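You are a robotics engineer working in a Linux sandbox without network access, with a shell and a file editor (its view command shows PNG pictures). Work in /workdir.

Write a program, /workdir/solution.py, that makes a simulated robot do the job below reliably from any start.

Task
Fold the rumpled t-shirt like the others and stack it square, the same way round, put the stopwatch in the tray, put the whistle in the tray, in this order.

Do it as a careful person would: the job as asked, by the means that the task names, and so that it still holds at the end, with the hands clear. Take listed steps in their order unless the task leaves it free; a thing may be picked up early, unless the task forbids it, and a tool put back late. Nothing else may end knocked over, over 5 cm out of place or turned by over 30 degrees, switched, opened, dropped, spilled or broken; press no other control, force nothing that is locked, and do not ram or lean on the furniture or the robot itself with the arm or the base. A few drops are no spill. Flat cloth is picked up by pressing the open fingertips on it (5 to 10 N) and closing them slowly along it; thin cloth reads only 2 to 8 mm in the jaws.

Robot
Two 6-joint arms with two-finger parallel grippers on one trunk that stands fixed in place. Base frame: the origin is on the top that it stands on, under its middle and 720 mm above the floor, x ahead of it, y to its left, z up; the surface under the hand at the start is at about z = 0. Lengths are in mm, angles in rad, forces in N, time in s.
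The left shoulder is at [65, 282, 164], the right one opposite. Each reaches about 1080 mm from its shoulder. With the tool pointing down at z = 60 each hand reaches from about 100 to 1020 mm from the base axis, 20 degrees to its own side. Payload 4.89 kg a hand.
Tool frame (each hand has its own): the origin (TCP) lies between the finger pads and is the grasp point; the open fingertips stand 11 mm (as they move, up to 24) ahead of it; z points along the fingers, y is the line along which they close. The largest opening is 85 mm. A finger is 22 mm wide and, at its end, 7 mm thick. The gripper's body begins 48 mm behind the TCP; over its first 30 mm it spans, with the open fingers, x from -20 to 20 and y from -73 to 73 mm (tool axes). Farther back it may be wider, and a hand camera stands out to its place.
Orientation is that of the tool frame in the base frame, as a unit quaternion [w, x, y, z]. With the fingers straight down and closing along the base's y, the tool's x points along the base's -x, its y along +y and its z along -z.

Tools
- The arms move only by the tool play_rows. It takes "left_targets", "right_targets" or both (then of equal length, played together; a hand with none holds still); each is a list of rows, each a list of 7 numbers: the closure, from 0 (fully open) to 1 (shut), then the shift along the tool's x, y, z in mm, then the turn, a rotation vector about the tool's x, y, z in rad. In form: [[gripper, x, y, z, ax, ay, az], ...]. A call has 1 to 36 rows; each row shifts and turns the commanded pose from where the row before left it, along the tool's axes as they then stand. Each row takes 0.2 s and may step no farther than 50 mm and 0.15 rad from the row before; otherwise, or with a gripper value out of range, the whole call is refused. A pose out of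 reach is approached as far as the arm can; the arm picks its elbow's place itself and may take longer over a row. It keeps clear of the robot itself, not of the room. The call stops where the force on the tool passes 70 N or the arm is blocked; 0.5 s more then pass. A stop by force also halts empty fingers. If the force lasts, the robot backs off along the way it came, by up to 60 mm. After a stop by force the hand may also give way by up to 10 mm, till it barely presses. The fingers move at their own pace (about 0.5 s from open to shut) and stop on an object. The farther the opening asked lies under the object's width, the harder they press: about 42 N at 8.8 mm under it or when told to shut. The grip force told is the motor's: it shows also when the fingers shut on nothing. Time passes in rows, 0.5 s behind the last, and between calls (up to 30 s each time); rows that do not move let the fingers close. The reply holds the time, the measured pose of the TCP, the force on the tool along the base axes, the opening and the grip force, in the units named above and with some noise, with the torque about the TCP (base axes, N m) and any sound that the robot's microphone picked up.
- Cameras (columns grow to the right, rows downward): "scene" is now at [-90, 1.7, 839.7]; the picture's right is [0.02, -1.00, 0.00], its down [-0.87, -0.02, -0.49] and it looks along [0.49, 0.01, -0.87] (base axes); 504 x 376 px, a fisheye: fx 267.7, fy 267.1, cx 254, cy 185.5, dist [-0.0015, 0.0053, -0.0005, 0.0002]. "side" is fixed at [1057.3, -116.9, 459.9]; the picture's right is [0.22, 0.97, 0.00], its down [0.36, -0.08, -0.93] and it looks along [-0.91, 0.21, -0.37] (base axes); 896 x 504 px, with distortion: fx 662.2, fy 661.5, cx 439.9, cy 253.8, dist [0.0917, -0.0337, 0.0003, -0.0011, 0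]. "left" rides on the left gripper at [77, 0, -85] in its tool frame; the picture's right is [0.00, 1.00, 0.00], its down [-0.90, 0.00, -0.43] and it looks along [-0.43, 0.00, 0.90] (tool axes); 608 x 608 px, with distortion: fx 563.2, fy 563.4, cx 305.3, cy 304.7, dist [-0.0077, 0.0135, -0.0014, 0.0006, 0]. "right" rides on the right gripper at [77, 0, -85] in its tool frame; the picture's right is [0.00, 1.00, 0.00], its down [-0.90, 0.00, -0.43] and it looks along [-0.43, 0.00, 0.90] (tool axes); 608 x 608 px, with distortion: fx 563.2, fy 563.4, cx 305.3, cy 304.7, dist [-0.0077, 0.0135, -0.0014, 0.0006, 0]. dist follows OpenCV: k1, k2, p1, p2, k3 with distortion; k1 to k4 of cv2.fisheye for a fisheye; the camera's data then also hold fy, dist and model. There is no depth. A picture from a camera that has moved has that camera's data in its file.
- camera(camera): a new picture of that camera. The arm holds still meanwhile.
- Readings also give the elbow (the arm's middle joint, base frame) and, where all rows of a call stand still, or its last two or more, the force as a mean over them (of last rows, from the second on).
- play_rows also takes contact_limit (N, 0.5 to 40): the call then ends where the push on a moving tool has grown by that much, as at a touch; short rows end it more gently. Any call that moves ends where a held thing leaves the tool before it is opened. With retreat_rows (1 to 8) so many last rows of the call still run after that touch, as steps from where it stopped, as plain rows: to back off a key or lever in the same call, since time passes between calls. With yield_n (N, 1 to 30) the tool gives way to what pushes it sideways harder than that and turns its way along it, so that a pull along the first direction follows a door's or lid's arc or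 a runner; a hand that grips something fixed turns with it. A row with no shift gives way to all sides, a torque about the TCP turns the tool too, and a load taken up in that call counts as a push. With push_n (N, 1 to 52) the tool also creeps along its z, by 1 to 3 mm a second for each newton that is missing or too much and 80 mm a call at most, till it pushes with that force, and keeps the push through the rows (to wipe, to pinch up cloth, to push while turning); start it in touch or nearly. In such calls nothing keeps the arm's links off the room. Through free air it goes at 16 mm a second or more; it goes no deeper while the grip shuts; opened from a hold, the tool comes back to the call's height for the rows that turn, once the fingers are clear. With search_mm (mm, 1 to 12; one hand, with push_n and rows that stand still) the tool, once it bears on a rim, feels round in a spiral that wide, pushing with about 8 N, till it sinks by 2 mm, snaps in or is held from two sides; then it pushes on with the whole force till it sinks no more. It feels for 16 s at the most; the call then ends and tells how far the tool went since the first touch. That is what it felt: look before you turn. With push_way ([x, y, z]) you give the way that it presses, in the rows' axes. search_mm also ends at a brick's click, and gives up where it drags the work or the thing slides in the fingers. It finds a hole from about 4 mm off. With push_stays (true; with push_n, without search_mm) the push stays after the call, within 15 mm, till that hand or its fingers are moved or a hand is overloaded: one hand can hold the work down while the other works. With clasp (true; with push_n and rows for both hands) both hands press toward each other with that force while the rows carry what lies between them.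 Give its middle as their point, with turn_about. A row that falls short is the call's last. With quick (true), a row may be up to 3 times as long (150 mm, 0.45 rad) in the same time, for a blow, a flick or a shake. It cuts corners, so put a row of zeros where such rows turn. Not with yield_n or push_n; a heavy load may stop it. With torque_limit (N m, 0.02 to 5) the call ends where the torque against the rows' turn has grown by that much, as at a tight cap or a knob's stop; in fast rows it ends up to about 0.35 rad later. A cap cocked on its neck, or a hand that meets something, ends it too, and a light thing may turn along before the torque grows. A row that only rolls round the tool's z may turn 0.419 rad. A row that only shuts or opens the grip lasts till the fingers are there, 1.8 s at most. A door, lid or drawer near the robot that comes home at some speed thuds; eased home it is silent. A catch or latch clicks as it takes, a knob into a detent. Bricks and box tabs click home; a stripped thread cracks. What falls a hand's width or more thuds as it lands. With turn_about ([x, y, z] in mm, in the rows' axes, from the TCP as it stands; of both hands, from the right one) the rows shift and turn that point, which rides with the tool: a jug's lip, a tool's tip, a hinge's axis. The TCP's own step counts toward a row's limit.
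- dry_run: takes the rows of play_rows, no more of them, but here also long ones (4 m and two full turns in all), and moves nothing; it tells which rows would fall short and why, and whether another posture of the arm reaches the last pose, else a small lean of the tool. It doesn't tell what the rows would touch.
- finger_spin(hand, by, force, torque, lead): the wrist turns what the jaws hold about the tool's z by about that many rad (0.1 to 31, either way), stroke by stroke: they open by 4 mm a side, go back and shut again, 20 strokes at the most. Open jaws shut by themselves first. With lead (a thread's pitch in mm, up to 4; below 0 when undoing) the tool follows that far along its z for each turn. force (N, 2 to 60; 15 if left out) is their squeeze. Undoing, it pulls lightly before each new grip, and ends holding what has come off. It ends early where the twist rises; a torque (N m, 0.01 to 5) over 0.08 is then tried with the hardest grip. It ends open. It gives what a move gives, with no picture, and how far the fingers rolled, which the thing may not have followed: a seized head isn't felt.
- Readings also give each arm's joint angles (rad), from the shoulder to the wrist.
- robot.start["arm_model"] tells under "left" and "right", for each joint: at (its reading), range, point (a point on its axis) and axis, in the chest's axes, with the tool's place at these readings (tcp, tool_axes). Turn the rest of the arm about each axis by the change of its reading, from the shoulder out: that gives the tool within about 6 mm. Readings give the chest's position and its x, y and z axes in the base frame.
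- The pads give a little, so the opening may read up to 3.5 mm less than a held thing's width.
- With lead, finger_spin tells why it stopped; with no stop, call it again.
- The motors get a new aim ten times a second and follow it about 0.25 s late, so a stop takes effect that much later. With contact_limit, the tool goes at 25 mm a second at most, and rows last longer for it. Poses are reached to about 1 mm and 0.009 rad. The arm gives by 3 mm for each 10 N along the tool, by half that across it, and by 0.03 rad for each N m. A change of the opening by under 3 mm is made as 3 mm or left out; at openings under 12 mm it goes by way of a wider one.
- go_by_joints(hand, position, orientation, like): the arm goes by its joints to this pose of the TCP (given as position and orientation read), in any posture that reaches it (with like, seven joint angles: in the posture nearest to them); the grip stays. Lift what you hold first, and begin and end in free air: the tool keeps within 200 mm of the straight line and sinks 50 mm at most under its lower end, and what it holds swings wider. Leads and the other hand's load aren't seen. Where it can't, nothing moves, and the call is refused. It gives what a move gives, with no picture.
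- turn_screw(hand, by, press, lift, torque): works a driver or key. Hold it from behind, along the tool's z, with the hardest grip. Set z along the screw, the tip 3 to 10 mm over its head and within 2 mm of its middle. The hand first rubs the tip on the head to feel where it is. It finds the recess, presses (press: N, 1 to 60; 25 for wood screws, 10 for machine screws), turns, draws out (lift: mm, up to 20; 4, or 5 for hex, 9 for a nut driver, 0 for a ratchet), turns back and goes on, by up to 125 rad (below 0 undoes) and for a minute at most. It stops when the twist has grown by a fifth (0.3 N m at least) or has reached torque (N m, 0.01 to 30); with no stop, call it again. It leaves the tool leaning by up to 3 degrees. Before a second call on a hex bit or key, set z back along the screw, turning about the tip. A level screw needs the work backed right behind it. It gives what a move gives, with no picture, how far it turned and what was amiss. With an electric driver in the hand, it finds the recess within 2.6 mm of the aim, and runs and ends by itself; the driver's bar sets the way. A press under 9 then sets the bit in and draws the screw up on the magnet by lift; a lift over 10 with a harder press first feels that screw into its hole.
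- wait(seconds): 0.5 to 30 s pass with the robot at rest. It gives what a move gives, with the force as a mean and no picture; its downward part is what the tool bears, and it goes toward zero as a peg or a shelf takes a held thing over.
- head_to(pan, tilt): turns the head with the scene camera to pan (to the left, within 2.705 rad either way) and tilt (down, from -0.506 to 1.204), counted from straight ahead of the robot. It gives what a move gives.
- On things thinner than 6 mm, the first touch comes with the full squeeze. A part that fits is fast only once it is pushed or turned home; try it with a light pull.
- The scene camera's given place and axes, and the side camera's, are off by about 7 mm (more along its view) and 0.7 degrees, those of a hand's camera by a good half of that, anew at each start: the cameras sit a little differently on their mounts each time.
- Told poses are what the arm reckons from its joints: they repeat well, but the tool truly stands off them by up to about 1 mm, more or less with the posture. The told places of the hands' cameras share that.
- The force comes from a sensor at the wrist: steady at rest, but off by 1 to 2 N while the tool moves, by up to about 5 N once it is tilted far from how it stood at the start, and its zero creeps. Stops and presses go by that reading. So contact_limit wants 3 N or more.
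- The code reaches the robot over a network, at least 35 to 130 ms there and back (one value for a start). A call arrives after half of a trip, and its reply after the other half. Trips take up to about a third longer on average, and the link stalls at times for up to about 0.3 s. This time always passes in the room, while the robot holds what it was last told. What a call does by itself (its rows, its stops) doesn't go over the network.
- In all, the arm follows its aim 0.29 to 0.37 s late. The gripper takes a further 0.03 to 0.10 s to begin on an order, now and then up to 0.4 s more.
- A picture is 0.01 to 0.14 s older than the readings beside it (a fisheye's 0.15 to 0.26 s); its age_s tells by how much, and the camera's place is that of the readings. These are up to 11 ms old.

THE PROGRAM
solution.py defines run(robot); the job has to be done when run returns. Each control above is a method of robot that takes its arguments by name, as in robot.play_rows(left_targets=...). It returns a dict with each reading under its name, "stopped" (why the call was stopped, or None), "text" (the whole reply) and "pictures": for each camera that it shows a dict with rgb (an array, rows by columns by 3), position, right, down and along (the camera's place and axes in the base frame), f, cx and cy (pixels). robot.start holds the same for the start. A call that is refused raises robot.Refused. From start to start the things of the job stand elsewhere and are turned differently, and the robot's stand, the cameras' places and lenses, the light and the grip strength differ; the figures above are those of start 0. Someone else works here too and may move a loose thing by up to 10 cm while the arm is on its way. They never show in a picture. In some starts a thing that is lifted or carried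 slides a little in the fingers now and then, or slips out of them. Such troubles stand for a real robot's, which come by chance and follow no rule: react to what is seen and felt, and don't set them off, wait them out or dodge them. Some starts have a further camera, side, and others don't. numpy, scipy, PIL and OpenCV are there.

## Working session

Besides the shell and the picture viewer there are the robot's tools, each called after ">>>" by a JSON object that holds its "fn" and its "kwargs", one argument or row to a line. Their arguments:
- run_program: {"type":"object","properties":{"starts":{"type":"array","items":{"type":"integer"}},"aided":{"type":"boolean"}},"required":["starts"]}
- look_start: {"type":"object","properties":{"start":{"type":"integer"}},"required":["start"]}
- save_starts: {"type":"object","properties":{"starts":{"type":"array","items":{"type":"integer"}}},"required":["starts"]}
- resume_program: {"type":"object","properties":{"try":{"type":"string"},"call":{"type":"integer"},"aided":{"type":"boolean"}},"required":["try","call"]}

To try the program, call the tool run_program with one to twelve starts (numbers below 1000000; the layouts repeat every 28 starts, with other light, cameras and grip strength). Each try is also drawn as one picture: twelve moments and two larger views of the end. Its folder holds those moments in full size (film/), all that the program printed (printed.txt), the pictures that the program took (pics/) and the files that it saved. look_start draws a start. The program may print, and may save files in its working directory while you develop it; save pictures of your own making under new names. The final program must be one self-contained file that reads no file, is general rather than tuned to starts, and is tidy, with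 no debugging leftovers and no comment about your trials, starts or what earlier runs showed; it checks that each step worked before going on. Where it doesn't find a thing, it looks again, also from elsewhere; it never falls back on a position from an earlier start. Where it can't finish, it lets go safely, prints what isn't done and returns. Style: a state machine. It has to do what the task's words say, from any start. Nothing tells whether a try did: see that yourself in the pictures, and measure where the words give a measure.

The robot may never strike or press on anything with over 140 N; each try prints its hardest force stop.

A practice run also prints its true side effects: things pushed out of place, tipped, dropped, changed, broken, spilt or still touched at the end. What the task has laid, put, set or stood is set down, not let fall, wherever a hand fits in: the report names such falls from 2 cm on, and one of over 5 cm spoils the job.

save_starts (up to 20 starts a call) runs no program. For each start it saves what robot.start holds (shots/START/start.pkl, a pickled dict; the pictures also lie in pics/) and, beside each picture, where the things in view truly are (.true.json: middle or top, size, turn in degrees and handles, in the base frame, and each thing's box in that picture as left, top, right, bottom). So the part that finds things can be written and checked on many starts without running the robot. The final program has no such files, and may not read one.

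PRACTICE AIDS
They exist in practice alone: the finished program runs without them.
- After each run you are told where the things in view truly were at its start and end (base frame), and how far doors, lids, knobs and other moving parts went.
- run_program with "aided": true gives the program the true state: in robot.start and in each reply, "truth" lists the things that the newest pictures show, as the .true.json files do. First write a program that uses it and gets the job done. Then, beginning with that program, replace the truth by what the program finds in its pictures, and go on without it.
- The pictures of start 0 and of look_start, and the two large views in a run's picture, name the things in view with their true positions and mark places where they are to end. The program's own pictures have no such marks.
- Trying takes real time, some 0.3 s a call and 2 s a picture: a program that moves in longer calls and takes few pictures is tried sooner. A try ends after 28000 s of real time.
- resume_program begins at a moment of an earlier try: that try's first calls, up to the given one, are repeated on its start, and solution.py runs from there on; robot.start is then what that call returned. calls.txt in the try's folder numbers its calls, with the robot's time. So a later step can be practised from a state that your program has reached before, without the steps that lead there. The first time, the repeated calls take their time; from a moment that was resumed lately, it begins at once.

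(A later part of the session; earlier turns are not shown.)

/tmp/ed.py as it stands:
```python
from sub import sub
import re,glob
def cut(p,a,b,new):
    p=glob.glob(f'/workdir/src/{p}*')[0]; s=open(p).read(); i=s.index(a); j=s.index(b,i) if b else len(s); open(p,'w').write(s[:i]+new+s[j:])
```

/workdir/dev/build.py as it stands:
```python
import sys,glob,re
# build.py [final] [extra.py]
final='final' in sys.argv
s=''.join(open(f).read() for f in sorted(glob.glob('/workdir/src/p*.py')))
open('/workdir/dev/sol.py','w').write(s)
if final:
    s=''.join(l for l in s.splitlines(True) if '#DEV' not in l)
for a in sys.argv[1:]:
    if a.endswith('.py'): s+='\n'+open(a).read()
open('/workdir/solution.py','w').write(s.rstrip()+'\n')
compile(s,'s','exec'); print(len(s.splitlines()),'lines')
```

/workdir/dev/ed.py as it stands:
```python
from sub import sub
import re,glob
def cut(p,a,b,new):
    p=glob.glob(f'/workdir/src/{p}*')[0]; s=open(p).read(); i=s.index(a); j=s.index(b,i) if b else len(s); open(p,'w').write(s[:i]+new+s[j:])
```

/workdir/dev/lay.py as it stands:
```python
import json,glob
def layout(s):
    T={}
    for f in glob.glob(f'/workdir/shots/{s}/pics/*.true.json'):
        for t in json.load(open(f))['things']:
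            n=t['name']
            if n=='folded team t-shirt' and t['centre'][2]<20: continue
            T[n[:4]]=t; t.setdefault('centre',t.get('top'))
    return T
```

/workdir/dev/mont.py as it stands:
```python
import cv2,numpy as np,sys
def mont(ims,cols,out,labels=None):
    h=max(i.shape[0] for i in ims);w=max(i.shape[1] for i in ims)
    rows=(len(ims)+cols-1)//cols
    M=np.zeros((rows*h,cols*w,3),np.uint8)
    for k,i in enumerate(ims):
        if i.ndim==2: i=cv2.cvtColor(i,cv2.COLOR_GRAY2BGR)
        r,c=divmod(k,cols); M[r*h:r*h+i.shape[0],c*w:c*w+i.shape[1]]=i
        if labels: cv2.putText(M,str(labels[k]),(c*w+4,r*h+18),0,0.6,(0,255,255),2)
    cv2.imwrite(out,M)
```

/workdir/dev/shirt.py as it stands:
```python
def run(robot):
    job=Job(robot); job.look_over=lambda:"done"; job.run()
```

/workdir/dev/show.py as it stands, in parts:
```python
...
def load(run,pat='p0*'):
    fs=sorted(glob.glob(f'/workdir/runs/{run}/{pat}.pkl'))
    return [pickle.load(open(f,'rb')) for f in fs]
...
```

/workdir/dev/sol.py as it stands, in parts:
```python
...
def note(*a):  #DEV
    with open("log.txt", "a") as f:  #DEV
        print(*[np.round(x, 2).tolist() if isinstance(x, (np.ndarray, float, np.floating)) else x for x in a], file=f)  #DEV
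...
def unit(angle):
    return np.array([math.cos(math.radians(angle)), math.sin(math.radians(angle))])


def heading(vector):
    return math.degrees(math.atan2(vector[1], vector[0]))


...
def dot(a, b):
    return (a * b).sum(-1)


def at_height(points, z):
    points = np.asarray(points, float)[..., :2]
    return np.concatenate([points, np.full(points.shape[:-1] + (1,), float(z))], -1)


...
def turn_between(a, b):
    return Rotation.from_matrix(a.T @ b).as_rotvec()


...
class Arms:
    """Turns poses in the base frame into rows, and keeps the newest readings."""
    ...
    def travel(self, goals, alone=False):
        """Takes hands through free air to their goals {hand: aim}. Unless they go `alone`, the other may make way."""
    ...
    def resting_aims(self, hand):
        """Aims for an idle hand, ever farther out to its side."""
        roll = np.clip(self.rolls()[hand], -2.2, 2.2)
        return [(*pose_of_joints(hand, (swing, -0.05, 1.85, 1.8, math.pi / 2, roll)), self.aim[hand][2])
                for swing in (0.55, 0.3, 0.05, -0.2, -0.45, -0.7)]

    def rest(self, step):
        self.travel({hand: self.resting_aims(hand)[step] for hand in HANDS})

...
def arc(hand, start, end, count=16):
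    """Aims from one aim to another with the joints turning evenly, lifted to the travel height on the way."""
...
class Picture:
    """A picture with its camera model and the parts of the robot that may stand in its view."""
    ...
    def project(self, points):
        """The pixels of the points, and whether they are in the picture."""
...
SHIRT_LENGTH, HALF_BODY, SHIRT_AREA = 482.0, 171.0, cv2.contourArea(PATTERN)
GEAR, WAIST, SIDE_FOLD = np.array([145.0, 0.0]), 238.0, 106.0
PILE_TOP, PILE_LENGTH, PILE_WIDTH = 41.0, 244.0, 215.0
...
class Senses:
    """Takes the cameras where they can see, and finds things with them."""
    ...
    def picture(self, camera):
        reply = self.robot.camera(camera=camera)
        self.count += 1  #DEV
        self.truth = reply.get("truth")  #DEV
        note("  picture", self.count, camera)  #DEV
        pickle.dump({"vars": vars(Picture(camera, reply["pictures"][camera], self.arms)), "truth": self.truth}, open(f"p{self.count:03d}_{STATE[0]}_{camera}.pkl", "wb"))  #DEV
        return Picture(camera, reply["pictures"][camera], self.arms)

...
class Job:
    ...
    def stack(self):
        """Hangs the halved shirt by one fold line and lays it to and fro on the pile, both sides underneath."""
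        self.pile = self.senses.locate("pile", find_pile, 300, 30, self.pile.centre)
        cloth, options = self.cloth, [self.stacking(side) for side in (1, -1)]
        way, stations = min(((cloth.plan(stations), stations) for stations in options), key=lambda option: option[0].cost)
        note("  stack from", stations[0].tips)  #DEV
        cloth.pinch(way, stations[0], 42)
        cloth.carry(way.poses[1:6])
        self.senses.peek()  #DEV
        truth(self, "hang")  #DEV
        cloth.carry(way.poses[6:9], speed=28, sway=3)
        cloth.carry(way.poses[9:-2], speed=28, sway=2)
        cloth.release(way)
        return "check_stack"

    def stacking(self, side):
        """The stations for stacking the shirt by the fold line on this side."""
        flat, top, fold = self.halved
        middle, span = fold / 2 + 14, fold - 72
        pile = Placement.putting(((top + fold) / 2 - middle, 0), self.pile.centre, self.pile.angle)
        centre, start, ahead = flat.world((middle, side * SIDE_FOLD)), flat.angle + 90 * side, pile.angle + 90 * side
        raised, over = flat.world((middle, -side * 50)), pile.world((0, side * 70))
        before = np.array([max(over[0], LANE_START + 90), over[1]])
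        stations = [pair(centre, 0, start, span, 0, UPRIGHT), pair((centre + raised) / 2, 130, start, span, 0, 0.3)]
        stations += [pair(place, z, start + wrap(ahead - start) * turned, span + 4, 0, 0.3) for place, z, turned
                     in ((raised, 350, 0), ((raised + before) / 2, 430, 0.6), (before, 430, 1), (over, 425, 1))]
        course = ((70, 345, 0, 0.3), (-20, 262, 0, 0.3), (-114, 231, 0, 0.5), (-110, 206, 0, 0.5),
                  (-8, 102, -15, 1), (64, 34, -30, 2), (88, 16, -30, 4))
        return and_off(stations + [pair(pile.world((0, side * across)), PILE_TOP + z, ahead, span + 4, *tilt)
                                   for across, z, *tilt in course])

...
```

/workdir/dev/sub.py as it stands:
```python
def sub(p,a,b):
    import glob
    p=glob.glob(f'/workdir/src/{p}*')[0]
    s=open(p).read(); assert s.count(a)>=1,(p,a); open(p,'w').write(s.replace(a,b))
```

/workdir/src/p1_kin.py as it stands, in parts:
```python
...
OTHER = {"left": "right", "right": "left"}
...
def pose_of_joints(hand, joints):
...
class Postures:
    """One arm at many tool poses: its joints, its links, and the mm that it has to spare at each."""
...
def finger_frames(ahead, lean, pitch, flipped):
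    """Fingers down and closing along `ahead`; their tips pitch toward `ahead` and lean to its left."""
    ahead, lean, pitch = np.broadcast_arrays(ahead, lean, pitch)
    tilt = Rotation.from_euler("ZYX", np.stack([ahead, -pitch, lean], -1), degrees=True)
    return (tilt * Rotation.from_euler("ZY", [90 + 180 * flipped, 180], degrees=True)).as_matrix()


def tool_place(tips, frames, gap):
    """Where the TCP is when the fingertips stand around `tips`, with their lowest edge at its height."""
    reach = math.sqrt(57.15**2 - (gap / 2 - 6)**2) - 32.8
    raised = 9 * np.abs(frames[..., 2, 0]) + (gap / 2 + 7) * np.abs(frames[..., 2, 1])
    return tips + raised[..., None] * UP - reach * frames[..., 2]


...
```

View /workdir/v/a.png

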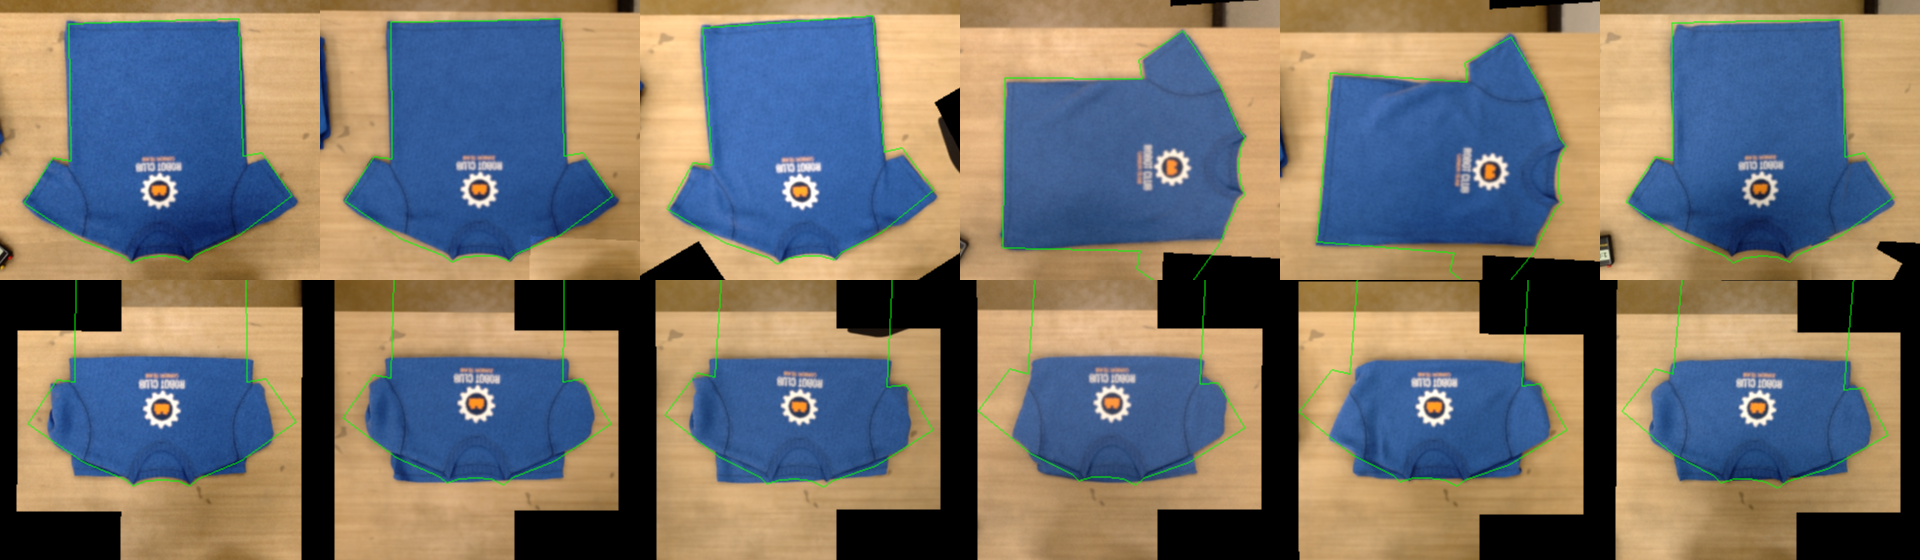

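```bash
cd /workdir; X0=0 X1=896 W=1900 python3 dev/v.py 024 'p*_stack_s*.pkl' 350; ls runs/024_start7/film; cat runs/024_start7/log.txt | sed -n '/STATE stack/,$p' | cut -c1-200
```

```text
12
00_0s.png
01_7s.png
02_13s.png
03_33s.png
04_50s.png
05_67s.png
06_79s.png
07_91s.png
08_106s.png
09_131s.png
10_150s.png
11_160s.png
STATE stack 118.3
  rows 4 t 120.3 | l [512.0, 361.0, 336.0] [-0.6, 1.4, -0.7] 84.7 | r [462.0, -68.0, 445.0] [0.5, -0.2, -0.2] 85.3
  picture 14 left
  found pile [489.66, 383.15] -23.63 237.45 212.49
  plan (('right', 1), ('left', 1)) spare 1.8 cost 45.23
  plan (('right', 1), ('left', 0)) spare 9.2 cost 9.82
  stack from [[563.21, -142.11, 0.0], [378.81, -141.59, 0.0]]
  rows 33 t 130.9 | l [375.0, -141.0, 86.0] [0.5, 0.3, 0.7] 42.5 | r [570.0, -141.0, 84.0] [-0.3, -0.1, 0.5] 41.5
  rows 4 t 132.4 | l [375.0, -142.0, 27.0] [-0.3, 0.7, 4.1] 42.8 | r [570.0, -141.0, 27.0] [-1.9, -0.7, 6.6] 42.2
  rows 1 t 133.4 | l [375.0, -142.0, 27.0] [-0.5, 0.7, 5.7] 42.8 | r [570.0, -141.0, 27.0] [-2.3, -0.6, 8.3] 42.2
  rows 8 t 141.2 | l [375.0, -142.0, 30.0] [0.2, 0.0, 2.7] 8.2 | r [570.0, -142.0, 30.0] [-0.3, 0.1, 3.3] 7.1
  rows 22 t 146.3 | l [387.0, 352.0, 451.0] [0.3, -0.5, -0.6] 7.1 | r [555.0, 266.0, 450.0] [0.4, -0.6, -0.8] 6.5
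  picture 15 side
  T hang hem apart 201.45 [[361, 348, 362], [370, 338, 161], [494, 334, 78], [442, 287, 287]] [374.0, 364.0, 338.0] 443.0 [[599.0, 315.0, 173.0], [355.0, 371.0, 395.0], [358.0, 347.0, 384.0], [563.0, 
  rows 12 t 149.5 | l [461.0, 521.0, 297.0] [-0.4, -0.5, -0.6] 7.1 | r [622.0, 433.0, 296.0] [0.7, -0.4, -0.6] 6.5
  rows 13 t 152.9 | l [375.0, 324.0, 84.0] [-0.2, 1.8, 1.7] 7.1 | r [548.0, 250.0, 83.0] [0.8, 0.2, 0.6] 6.5
  rows 4 t 154.4 | l [362.0, 296.0, 147.0] [-0.9, 1.1, 1.2] 25.8 | r [536.0, 222.0, 146.0] [0.3, -0.4, -0.5] 26.5
STATE check_stack 154.4
  rows 9 t 157.1 | l [507.0, 355.0, 435.0] [-0.7, 0.6, -0.5] 85.3 | r [384.0, -65.0, 259.0] [0.4, -0.3, -0.1] 26.5
  picture 16 left
  T end hem apart 52.33 [[383, 397, 43], [420, 434, 43], [493, 341, 42], [490, 398, 59]] [402.0, 425.0, 52.0] 82.0 [[658.0, 404.0, 66.0], [436.0, 511.0, 54.0], [351.0, 339.0, 47.0], [563.0, 241.0, 71.
  picture 17 side
  STACK [-121.13, -113.01] [141.23, 102.97] logo [26.08, -4.85] -6.67 fill 0.9 creases 0.01
STATE look_over 157.1
  rows 6 t 159.5 | l [461.0, 156.0, 260.0] [0.2, -0.3, -0.1] 85.3 | r [462.0, -155.0, 258.0] [0.3, -0.2, 0.1] 26.5
```

View /workdir/v/a.png

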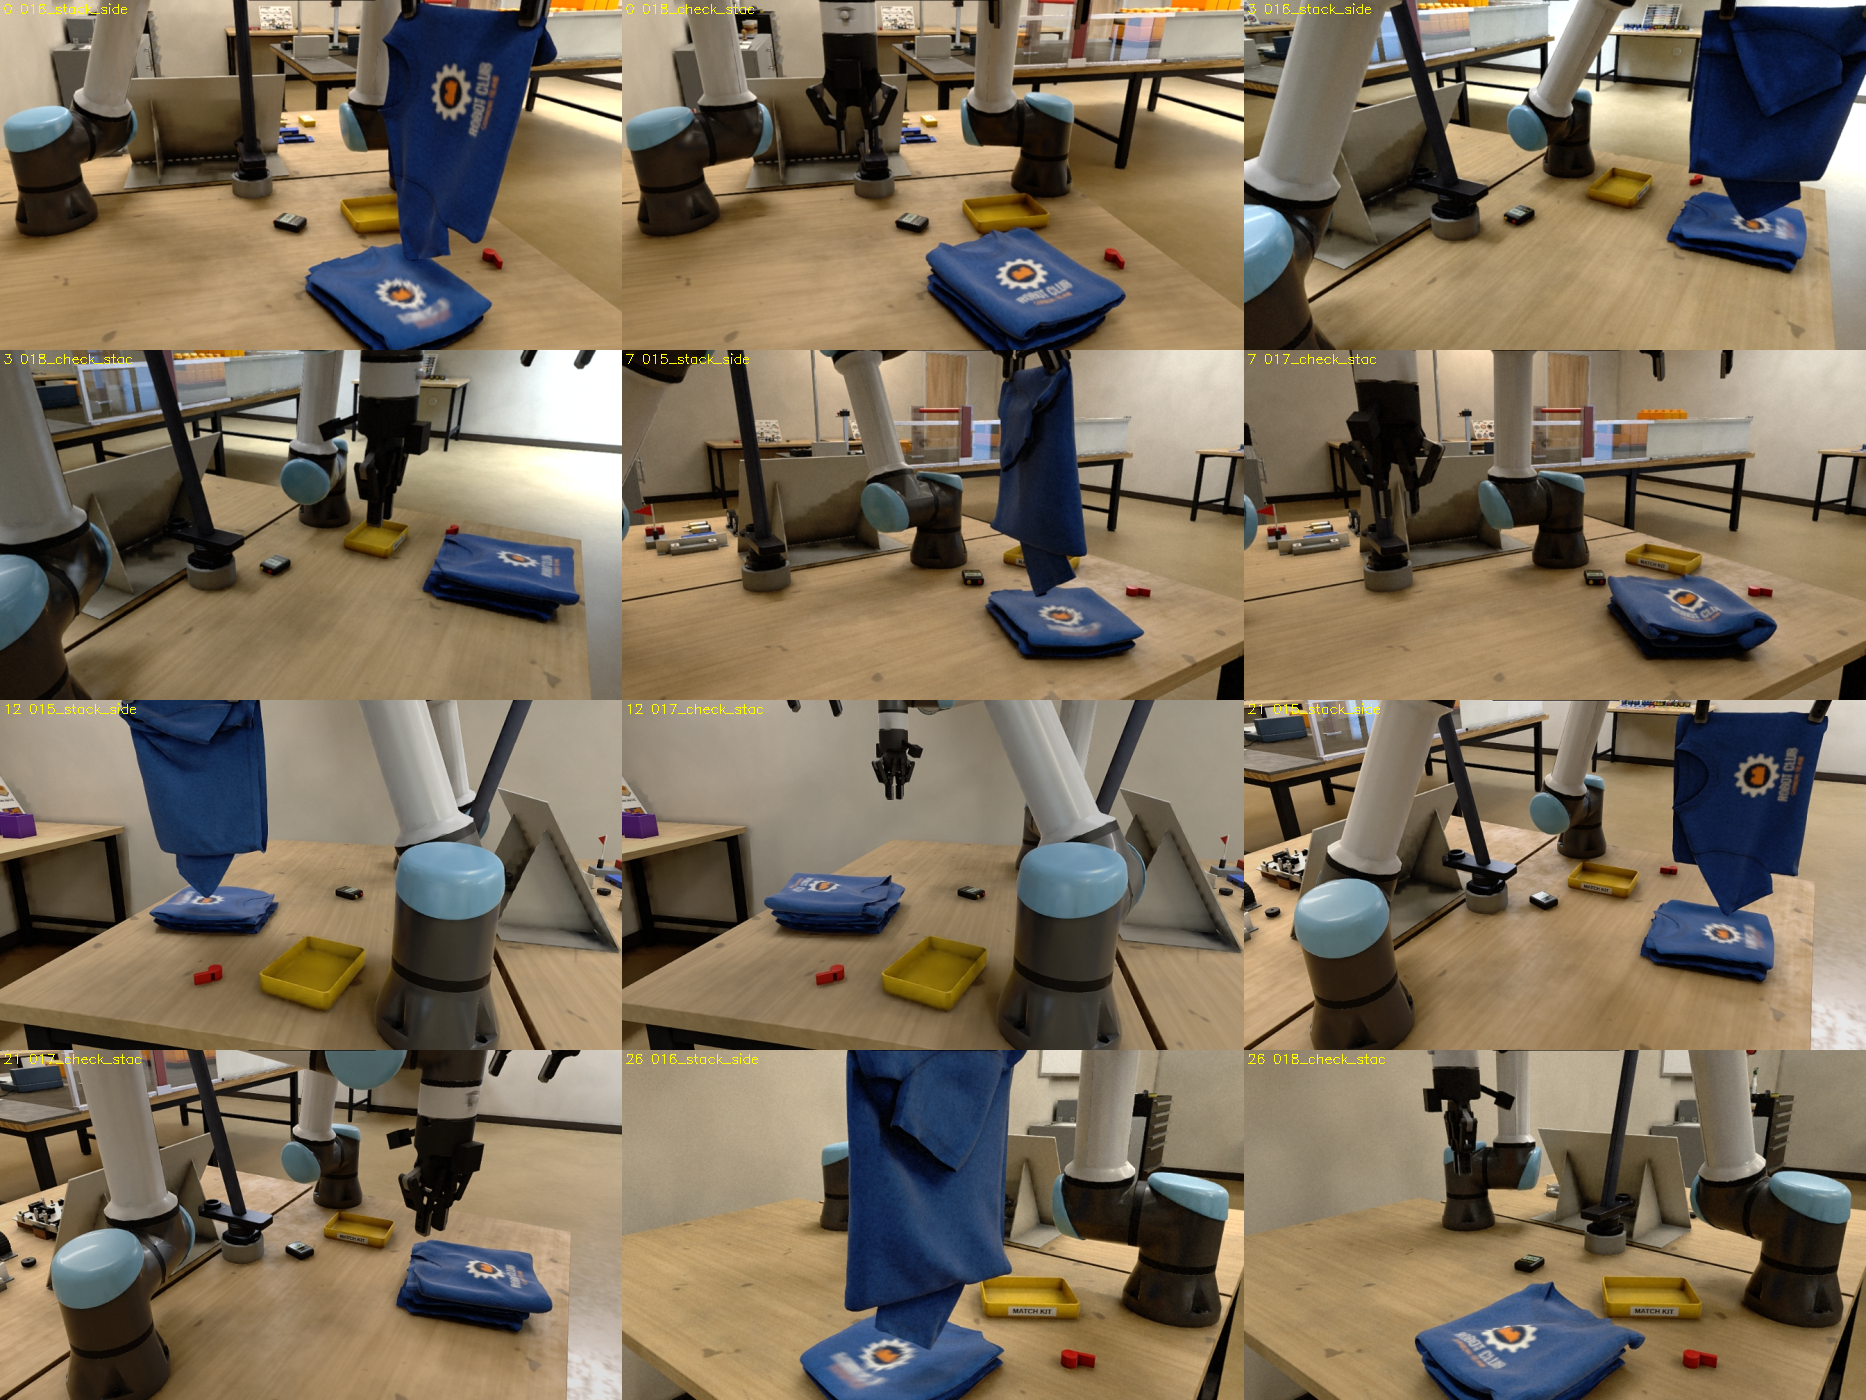

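```bash
cd /workdir; PYTHONPATH=dev python3 - <<'E'
from ed import *
sub('p4','238.0, 106.0','238.0, 108.0')
sub('p6','middle, span = fold / 2 + 14, fold - 72','middle, span = fold / 2 + 11, fold - 66')
sub('p6','((top + fold) / 2 - middle, 0)','((top + fold) / 2 + 3 - middle, 0)')
sub('p6','(64, 34, -30, 2), (88, 16, -30, 4)','(66, 34, -30, 2), (91, 16, -30, 4)')
sub('p6','note("  stack from", stations[0].tips)','note("  stack from", stations[0].tips, "side", 1 if stations is options[0] else -1)')
E
cp -r src src_024; python3 dev/build.py dev/shirt.py; cat dev/e4.py | head -50; PYTHONPATH=dev python3 - <<'E'
from lay import layout
for s in range(28):
    L=layout(s)
    print(s,*[f"{k}({L[k]['centre'][0]:.0f},{L[k]['centre'][1]:.0f},{L[k].get('yaw',0):.0f})" if k in L else k+'?' for k in ('stop','whis','matc','fold')])
E
ls runs | grep 016; W=1900 python3 dev/v.py 016 'p*pick_up*.pkl' 310 2,12,17
```

```text
1527 lines

def run(robot):
    b = Bot(robot)
    rng = np.random.default_rng(int(abs(b.pos("right")[0]) * 10))
    b.move({"left": ([480, 250, 350], down(0)), "right": ([520, -350, 350], down(0))})
    out = []
    t0 = time.time()
    while len(out) < 150 and time.time() - t0 < 150:
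        P = {}
        for h in HANDS:
            while True:
                p = np.array([rng.uniform(80, 700), rng.uniform(-600, 200), rng.choice([30, 30, 120, 300, 500])])
                r = down(rng.uniform(-100, 100) + (-40 if h == "left" else 10), rng.choice([0, 0, 15, 30, 45]), rng.uniform(0, 360))
                if arm_points(h, p, r) is not None: break
            P[h] = (p, r)
        if len(out) % 3 == 0:
            P["left"] = b.aim["left"]
        elif not 120 < np.linalg.norm(P["left"][0] - P["right"][0]) < 420:
            continue
        try:
            res = robot.dry_run(**{h + "_targets": b.rows(h, [(np.array([*P[h][0][:2], 350]), P[h][1], 1), (*P[h], 1)]) for h in HANDS})
        except robot.Refused as e:
            res = {"text": "REFUSED " + str(e)}
        out.append(({h: (P[h][0], P[h][1].as_quat()) for h in HANDS}, {k: v for k, v in res.items() if k != "pictures"}))
    pickle.dump(out, open("dry.pk", "wb"))
0 stop(206,53,140) whis(421,385,-13) matc(214,258,-89) fold(493,163,107)
1 stop(106,-36,-33) whis(433,413,94) matc(220,288,127) fold(493,157,91)
2 stop(253,-133,-4) whis(301,-439,-87) matc(304,-290,-92) fold?
3 stop(95,99,172) whis(397,486,-125) matc(246,340,88) fold(526,261,93)
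4 stop(76,-72,-165) whis(231,317,79) matc(197,176,-1) fold(475,177,106)
5 stop(248,47,105) whis(189,383,165) matc(208,265,180) fold(527,107,88)
6 stop(161,57,-1) whis(344,396,75) matc(204,227,25) fold(480,126,112)
7 stop(235,397,-121) whis(480,640,28) matc(226,622,19) fold?
8 stop(207,412,-94) whis(359,460,-14) matc(220,114,24) fold(524,279,96)
9 stop(194,0,68) whis(346,315,-71) matc(202,258,-33) fold(495,110,77)
10 stop(257,65,87) whis(220,346,116) matc(202,201,-110) fold(512,127,100)
11 stop(165,-34,137) whis(430,388,-72) matc(245,335,80) fold(489,144,90)
12 stop(235,-83,60) whis(399,381,39) matc(235,335,76) fold(504,125,98)
13 stop(128,-9,-58) whis(383,364,-33) matc(246,240,88) fold(498,119,112)
14 stop(244,98,-45) whis(476,542,97) matc(201,235,-4) fold(482,175,89)
15 stop(334,416,129) whis(360,294,-81) matc(225,230,-16) fold(491,104,91)
16 stop(384,-50,116) whis(419,-178,-115) matc(369,-330,172) fold?
17 stop(245,-32,-50) whis(385,265,-175) matc(211,249,-159) fold(488,81,98)
18 stop(106,-5,-117) whis(319,437,-57) matc(193,209,-67) fold(512,204,102)
19 stop(300,15,-154) whis(298,425,-4) matc(246,290,88) fold?
20 stop(214,32,102) whis(337,527,-118) matc(216,324,70) fold(511,256,99)
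21 stop(119,62,70) whis(340,378,-169) matc(208,227,4) fold(499,71,99)
22 stop(220,366,-115) whis(355,433,41) matc(233,213,-177) fold(511,162,83)
23 stop(239,52,-110) whis(417,308,25) matc(214,295,-121) fold(497,53,109)
24 stop(118,60,-130) whis(420,301,107) matc(227,273,-87) fold(480,94,100)
25 stop(188,11,58) whis(362,400,-130) matc(206,267,-51) fold(525,163,93)
26 stop(206,-65,98) whis(340,362,105) matc(209,219,126) fold(501,176,85)
27 stop(230,423,-67) whis(404,403,-63) matc(224,269,94) fold(501,165,104)
016_start0
016_start12
016_start17
016_start2
016_start23
016_start3
016_start5
016_start9
13
```

View /workdir/v/a.png

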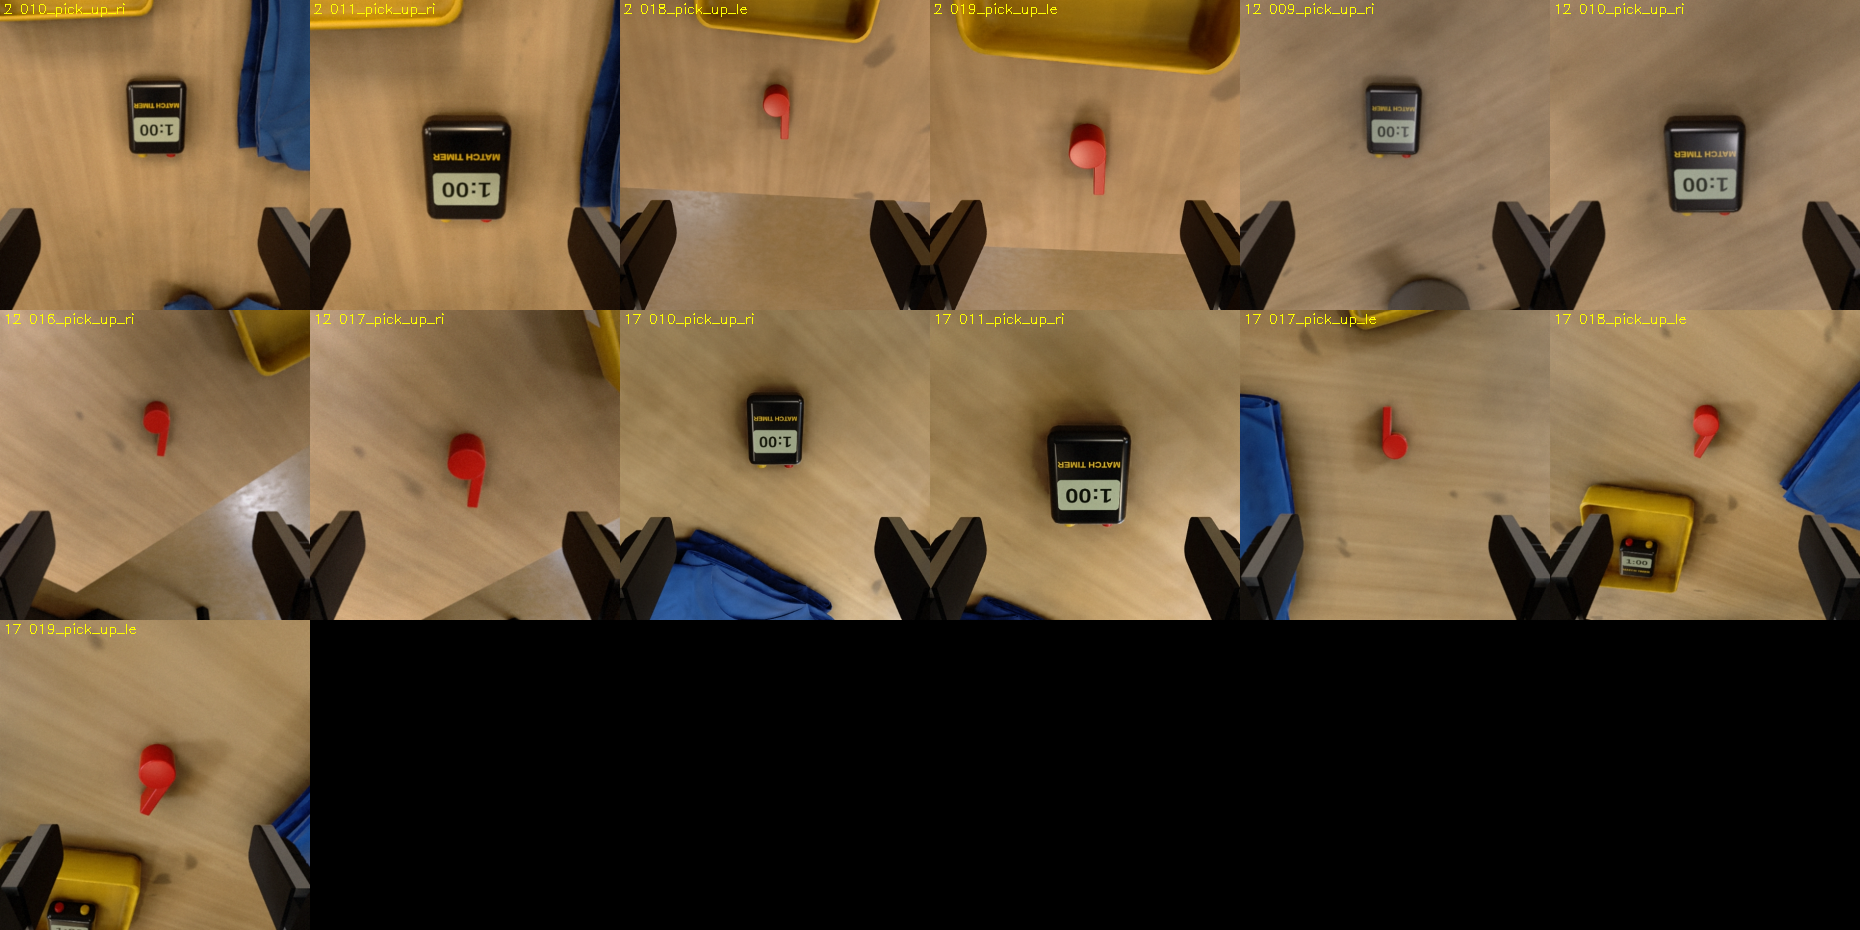

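```bash
cd /workdir; cat > dev/e20.py <<'E'
def run(robot):
    arms=Arms(robot); out=[]
    spots=[(106,-36,-33),(95,99,172),(76,-72,-165),(128,-9,-58),(106,-5,-117),(119,62,70),(118,60,-130)]
    t0=time.time()
    for hand in ("right","left"):
        arms.travel({hand:(*pose_of_joints(hand,(0.45,-0.05,1.85,1.8,math.pi/2,0.3)),72.0),OTHER[hand]:arms.resting_aims(OTHER[hand])[-1]})
        for (x,y,a),d,fl,lean in itertools.product(spots,(0,90),(0,1),(-45,-30,-15,0,15,30,45)):
            fr=finger_frames(a+d,lean,0,fl)
            if dot(fr[:2,2],np.array([x,y]))>5: continue
            p=tool_place(np.array([x,y,3.0]),fr,46)
            P=Postures(hand,p,fr)
            if P.spare[0]<-75: continue
            above=(p-60*fr[:,2]+at_height(unit(heading((x,y)))*120,30),fr,72.0)
            aims=arc(hand,arms.aim[hand],above,5)+[(p-28*fr[:,2],fr,72.0),(p,fr,72.0)]
            rows=[]; last=arms.aim[hand]
            for aim in aims:
                rows.append([float(v) for v in (1-72/85,*(aim[0]-last[0])@last[1],*turn_between(last[1],aim[1]))]); last=aim
            try: text=robot.dry_run(**{hand+"_targets":rows})["text"]
            except robot.Refused as e: text="REFUSED "+str(e)
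            out.append((hand,(x,y,a),d,fl,lean,p,fr,text))
            pickle.dump(out,open("dry.pk","wb"))
    note(len(out),time.time()-t0)
    s=Senses(robot,arms)
    arms.rest(3)
    for pl,fr in (([330,-120,120],finger_frames(-110,-50,0,1)),([200,-260,130],finger_frames(-140,-45,0,1))):
        for fl in (0,1):
            f=fr if fl==0 else fr@np.diag([-1,-1,1])
            if f[2,0]>0:
                try:
                    arms.travel({"right":(np.array(pl,float),f,85.0)}); s.picture("right")
                except Setback as e: note(e)
    s.picture("scene")
E
python3 dev/build.py dev/e20.py
```

```text
1557 lines
```

>>> {"fn": "run_program", "kwargs": {
  "starts": [1],
  "aided": true
}}

```text
start 1: the program ran to its end; ended at 44 s after 223 calls; force stops 0; side effects: none; picture: runs/025_start1/film.png
truly, at the start (base frame, mm): rumpled team t-shirt middle [348.0, -226.0, 26.0], its own corners (two of the hem, then the upper outer ends) [[407.0, -215.0, 6.0], [371.0, -255.0, 2.0], [345.0, -191.0, 1.0], [319.0, -369.0, 7.0]], the middle of its top edge [301.0, -255.0, 2.0], 20% lying open; stopwatch middle [106.0, -36.0, 10.0], turned -33.0 degrees; match tray top [220.0, 288.0, 4.0], turned 127.0 degrees; whistle middle [433.0, 413.0, 9.0], turned 94.0 degrees; folded team t-shirt middle [493.0, 157.0, 31.0], turned 91.0 degrees; folded team t-shirt middle [484.0, 152.0, 10.0], turned 89.0 degrees
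truly, at the end (base frame, mm): rumpled team t-shirt middle [348.0, -226.0, 26.0], its own corners (two of the hem, then the upper outer ends) [[407.0, -215.0, 6.0], [371.0, -255.0, 2.0], [345.0, -191.0, 1.0], [319.0, -369.0, 7.0]], the middle of its top edge [301.0, -255.0, 2.0], 20% lying open; stopwatch middle [106.0, -36.0, 10.0], turned -33.0 degrees; match tray top [220.0, 288.0, 4.0], turned 127.0 degrees; whistle middle [433.0, 413.0, 9.0], turned 94.0 degrees; folded team t-shirt middle [493.0, 157.0, 31.0], turned 91.0 degrees; folded team t-shirt middle [484.0, 152.0, 10.0], turned 89.0 degrees; tray middle [220.0, 288.0, 15.0], turned 127.0 degrees; leaflet middle [-177.0, -100.0, 133.0], turned -90.0 degrees
```

```bash
cd /workdir; tail -8 runs/025_start1/log.txt | cut -c1-200; PYTHONPATH=dev python3 - <<'E'
from sol import *
import re
o=pickle.load(open('runs/025_start1/dry.pk','rb'))
from collections import Counter,defaultdict
print(Counter(re.sub(r'[-\d.]+','#',x[-1])[:260] for x in o).most_common(8))
D=defaultdict(list)
for hand,sp,d,fl,lean,p,fr,text in o:
    m=re.findall(r'short by ([\d.]+)',text)
    D[sp,hand[0],d,fl].append(f"{lean}:{Postures(hand,p,fr).spare[0]:.0f}{'/X'+str(int(float(m[-1]))) if m else ''}")
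for k in sorted(D): print(k,*D[k])
E
```

```text
216 35.73
  rows 7 t 39.0 | l [538.0, 380.0, 258.0] [0.1, -0.1, -0.1] 72.4 | r [538.0, -380.0, 258.0] [0.4, -0.3, -0.1] 72.0
  rows 8 t 42.2 | l [538.0, 380.0, 258.0] [0.3, 0.4, 0.2] 72.4 | r [330.0, -120.0, 120.0] [1.1, -1.0, 0.4] 85.3
  picture 1 right
  rows 5 t 44.1 | l [538.0, 380.0, 258.0] [0.5, 0.3, 0.1] 72.4 | r [230.0, -250.0, 146.0] [0.9, -1.0, 0.1] 85.3 right hand out of reach, approached as far as the arm can: row 5 (row 5: the arm would m
  TROUBLE an arm fell short
an arm fell short
  picture 2 sceneTraceback (most recent call last):
  File "<stdin>", line 1, in <module>
  File "/workdir/dev/sol.py", line 12, in <module>
    import cv2
ModuleNotFoundError: No module named 'cv2'
```

```bash
cd /workdir; echo $PYTHONPATH; python3 - <<'E'
import sys; sys.path.insert(0,'dev')
from sol import *
import re
o=pickle.load(open('runs/025_start1/dry.pk','rb'))
from collections import Counter,defaultdict
for t in Counter(re.sub(r'[-\d.]+','#',x[-1])[:300] for x in o).most_common(6): print(t)
D=defaultdict(list)
for hand,sp,d,fl,lean,p,fr,text in o:
    m=re.findall(r'short by ([\d.]+)',text)
    D[sp,hand[0],d,fl].append(f"{lean}:{Postures(hand,p,fr).spare[0]:.0f}{'/X'+str(int(float(m[-1]))) if m else ''}")
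for k in sorted(D): print(k,*D[k])
E
grep 'fell\|short' runs/025_start1/log.txt | cut -c150-500;  python3 dev/v.py 025 'p*.pkl' 608
```

```text
('every row is in reach', 171)
('right hand would fall short: row #, # (row #: joint # at its end (# is at the shoulder); short by # mm and # rad; another posture of the arm reaches the last pose)', 6)
('right hand would fall short: row #, #, # (row #: the arm would meet the other arm; short by # mm and # rad; no clear posture reaches the last pose from here; it does with the tool turned by [#, #, #] rad about the base axes)', 6)
('left hand would fall short: row #, #, # (row #: the arm would meet the other arm; short by # mm and # rad; no clear posture reaches the last pose from here; it does with the tool turned by [#, #, #] rad about the base axes)', 5)
('right hand would fall short: row #, # (row #: joint # at its end (# is at the shoulder); short by # mm and # rad; no clear posture reaches the last pose from here; it does with the tool turned by [#, #, #] rad about the base axes)', 4)
("left hand would fall short: row #, # (row #: the arm would meet the robot's body; short by # mm and # rad; no clear posture reaches the last pose from here; it does with the tool turned by [#, #, #] rad about the base axes)", 4)
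((76, -72, -165), 'l', 0, 0) -45:33/X91 -30:21/X72 -15:-8/X27 0:-32
((76, -72, -165), 'l', 0, 1) -45:-47/X82 -30:-44/X72 -15:-41/X67 0:-38/X33
((76, -72, -165), 'l', 90, 0) -45:-1 -30:-11 -15:-16 0:-16
((76, -72, -165), 'l', 90, 1) -45:-1 -30:-11 -15:-16 0:-16
((76, -72, -165), 'r', 0, 0) -30:-65/X57 -15:-8 0:-32
((76, -72, -165), 'r', 0, 1) -30:-65/X49 -15:5 0:-16
((76, -72, -165), 'r', 90, 0) -45:-1 -30:-11 -15:-16 0:-16
((76, -72, -165), 'r', 90, 1) -45:-1 -30:-11 -15:-16 0:-16
((95, 99, 172), 'l', 0, 0) 0:14 15:-18/X5
((95, 99, 172), 'l', 0, 1) 0:-25 15:-18/X6
((95, 99, 172), 'l', 90, 0) -45:37 -30:27 -15:19 0:14
((95, 99, 172), 'l', 90, 1) -45:2 -30:27 -15:19 0:14
((95, 99, 172), 'r', 0, 0) 0:3/X60 15:7/X86 30:-5/X84 45:-18/X101
((95, 99, 172), 'r', 0, 1) 0:-25/X17 15:11/X60 30:45/X96 45:16/X109
((95, 99, 172), 'r', 90, 0) -45:37 -30:27 -15:19 0:3/X30
((95, 99, 172), 'r', 90, 1) -45:2 -30:27 -15:19 0:3/X22
((106, -36, -33), 'l', 0, 0) -45:-16 -30:-29 -15:-37 0:-37
((106, -36, -33), 'l', 0, 1) -45:-16 -30:-29 -15:-37 0:-37
((106, -36, -33), 'l', 90, 0) 0:-37 15:-16 30:4 45:2
((106, -36, -33), 'l', 90, 1) 0:-37 15:-16 30:4 45:23
((106, -36, -33), 'r', 0, 0) -45:-16 -30:-29 -15:-37 0:-37
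((106, -36, -33), 'r', 0, 1) -45:-37/X105 -30:-31/X93 -15:-37/X81 0:-37/X73
((106, -36, -33), 'r', 90, 0) 0:-37 15:-16 30:4 45:2
((106, -36, -33), 'r', 90, 1) 0:-37 15:-16 30:4 45:23
((106, -5, -117), 'l', 0, 0) -45:8 -30:-11 -15:-31 0:-51
((106, -5, -117), 'l', 0, 1) -45:2 -30:-11 -15:-31 0:-51
((106, -5, -117), 'l', 90, 0) -45:-7 -30:-24 -15:-40 0:-51
((106, -5, -117), 'l', 90, 1) -45:-7 -30:-24 -15:-40 0:-51
((106, -5, -117), 'r', 0, 0) -45:8 -30:-11 -15:-31 0:-51
((106, -5, -117), 'r', 0, 1) -45:2 -30:-11 -15:-31 0:-51
((106, -5, -117), 'r', 90, 0) -45:-7 -30:-24 -15:-40 0:-51
((106, -5, -117), 'r', 90, 1) -45:-50/X84 -30:-48/X71 -15:-45/X59 0:-51/X53
((118, 60, -130), 'l', 0, 0) -45:10 -30:-1 -15:-9 0:-11
((118, 60, -130), 'l', 0, 1) -45:2/X6 -30:-1/X5 -15:-9/X5 0:-11/X5
((118, 60, -130), 'l', 90, 0) -45:0 -30:18 -15:-7 0:-35
((118, 60, -130), 'l', 90, 1) -45:0 -30:18 -15:10 0:-11
((118, 60, -130), 'r', 0, 0) -45:10 -30:-1 -15:-9 0:-11
((118, 60, -130), 'r', 0, 1) -45:2 -30:-1 -15:-9 0:-11
((118, 60, -130), 'r', 90, 0) -45:49 -30:24 -15:-7 0:-35
((118, 60, -130), 'r', 90, 1) -45:2 -30:24 -15:10 0:-11
((119, 62, 70), 'l', 0, 0) 0:-9 15:0 30:12 45:2
((119, 62, 70), 'l', 0, 1) 0:-9 15:0 30:12 45:26
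((119, 62, 70), 'l', 90, 0) 0:-9 15:12 30:-30/X42
((119, 62, 70), 'l', 90, 1) 0:-26 15:-3 30:-30/X42
((119, 62, 70), 'r', 0, 0) 0:-9 15:0 30:12 45:2
((119, 62, 70), 'r', 0, 1) 0:-9 15:0 30:12 45:26
((119, 62, 70), 'r', 90, 0) 0:-36/X12 15:-39/X24 30:-43/X63 45:-46/X4
((119, 62, 70), 'r', 90, 1) 0:-26 15:-3 30:26/X65 45:46/X4
((128, -9, -58), 'l', 0, 0) -45:24 -30:6 -15:-12 0:-29
((128, -9, -58), 'l', 0, 1) -45:2 -30:6 -15:-12 0:-29
((128, -9, -58), 'l', 90, 0) 0:-29/X91 15:-28/X105 30:-34/X120 45:-40/X134
((128, -9, -58), 'l', 90, 1) 0:-29 15:-14 30:4 45:20
((128, -9, -58), 'r', 0, 0) -45:24 -30:6 -15:-12 0:-29
((128, -9, -58), 'r', 0, 1) -45:2 -30:6 -15:-12 0:-29
((128, -9, -58), 'r', 90, 0) 0:-29 15:-14 30:4 45:2
((128, -9, -58), 'r', 90, 1) 0:-29 15:-14 30:4 45:12
s far as the arm can: row 5 (row 5: the arm would meet the robot's body; short by 36.0 mm and 0.122 rad)


2
```

View /workdir/v/a.png

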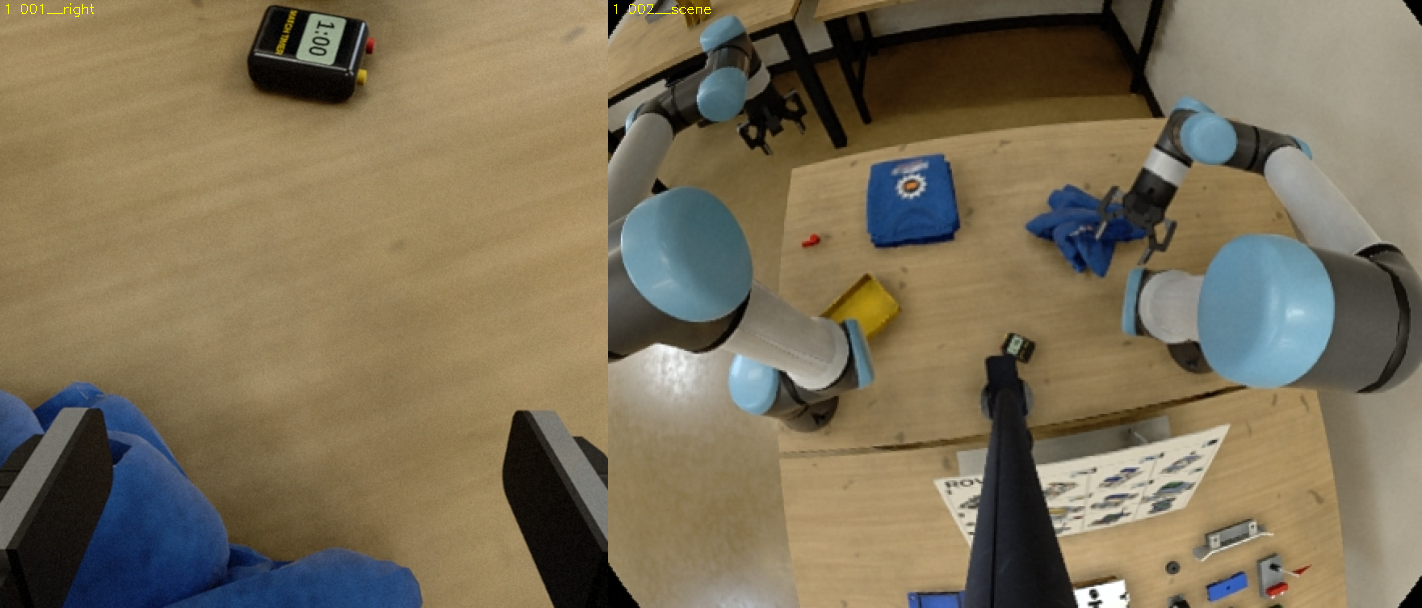

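```bash
cd /workdir; python3 - <<'E'
import sys; sys.path.insert(0,'dev')
from sol import *
from mont import mont
import glob
ims=[]
for f in ['runs/025_start1/p002__scene.pkl']+[sorted(glob.glob(f'runs/024_start{s}/p*check_stack_side.pkl'))[0] for s in (3,7,21)]:
    p=Picture.__new__(Picture); vars(p).update(pickle.load(open(f,'rb'))['vars'])
    c=p.project(np.array([[20,0,60.]]))[0][0]; R=45 if p.fisheye else 90; k=220/R
    im=cv2.resize(cv2.getRectSubPix(np.clip(p.rgb[...,::-1]*1.8,0,255).astype(np.uint8),(2*R,2*R),tuple(map(float,c))),(440,440),interpolation=cv2.INTER_CUBIC)
    for lo,hi in (((-25,-26,75),(90,26,100)),((-45,-45,0),(45,45,40))):
        C=np.array(list(itertools.product(*zip(lo,hi))),float); px=((p.project(C)[0]-c)*k+220).astype(int)
        for i in range(8):
            for b in (1,2,4):
                if i&b==0: cv2.line(im,tuple(px[i].tolist()),tuple(px[i|b].tolist()),(0,255,0),1)
    ims.append(im)
mont(ims,4,'v/a.png')
E
```

```text
(no output)
```

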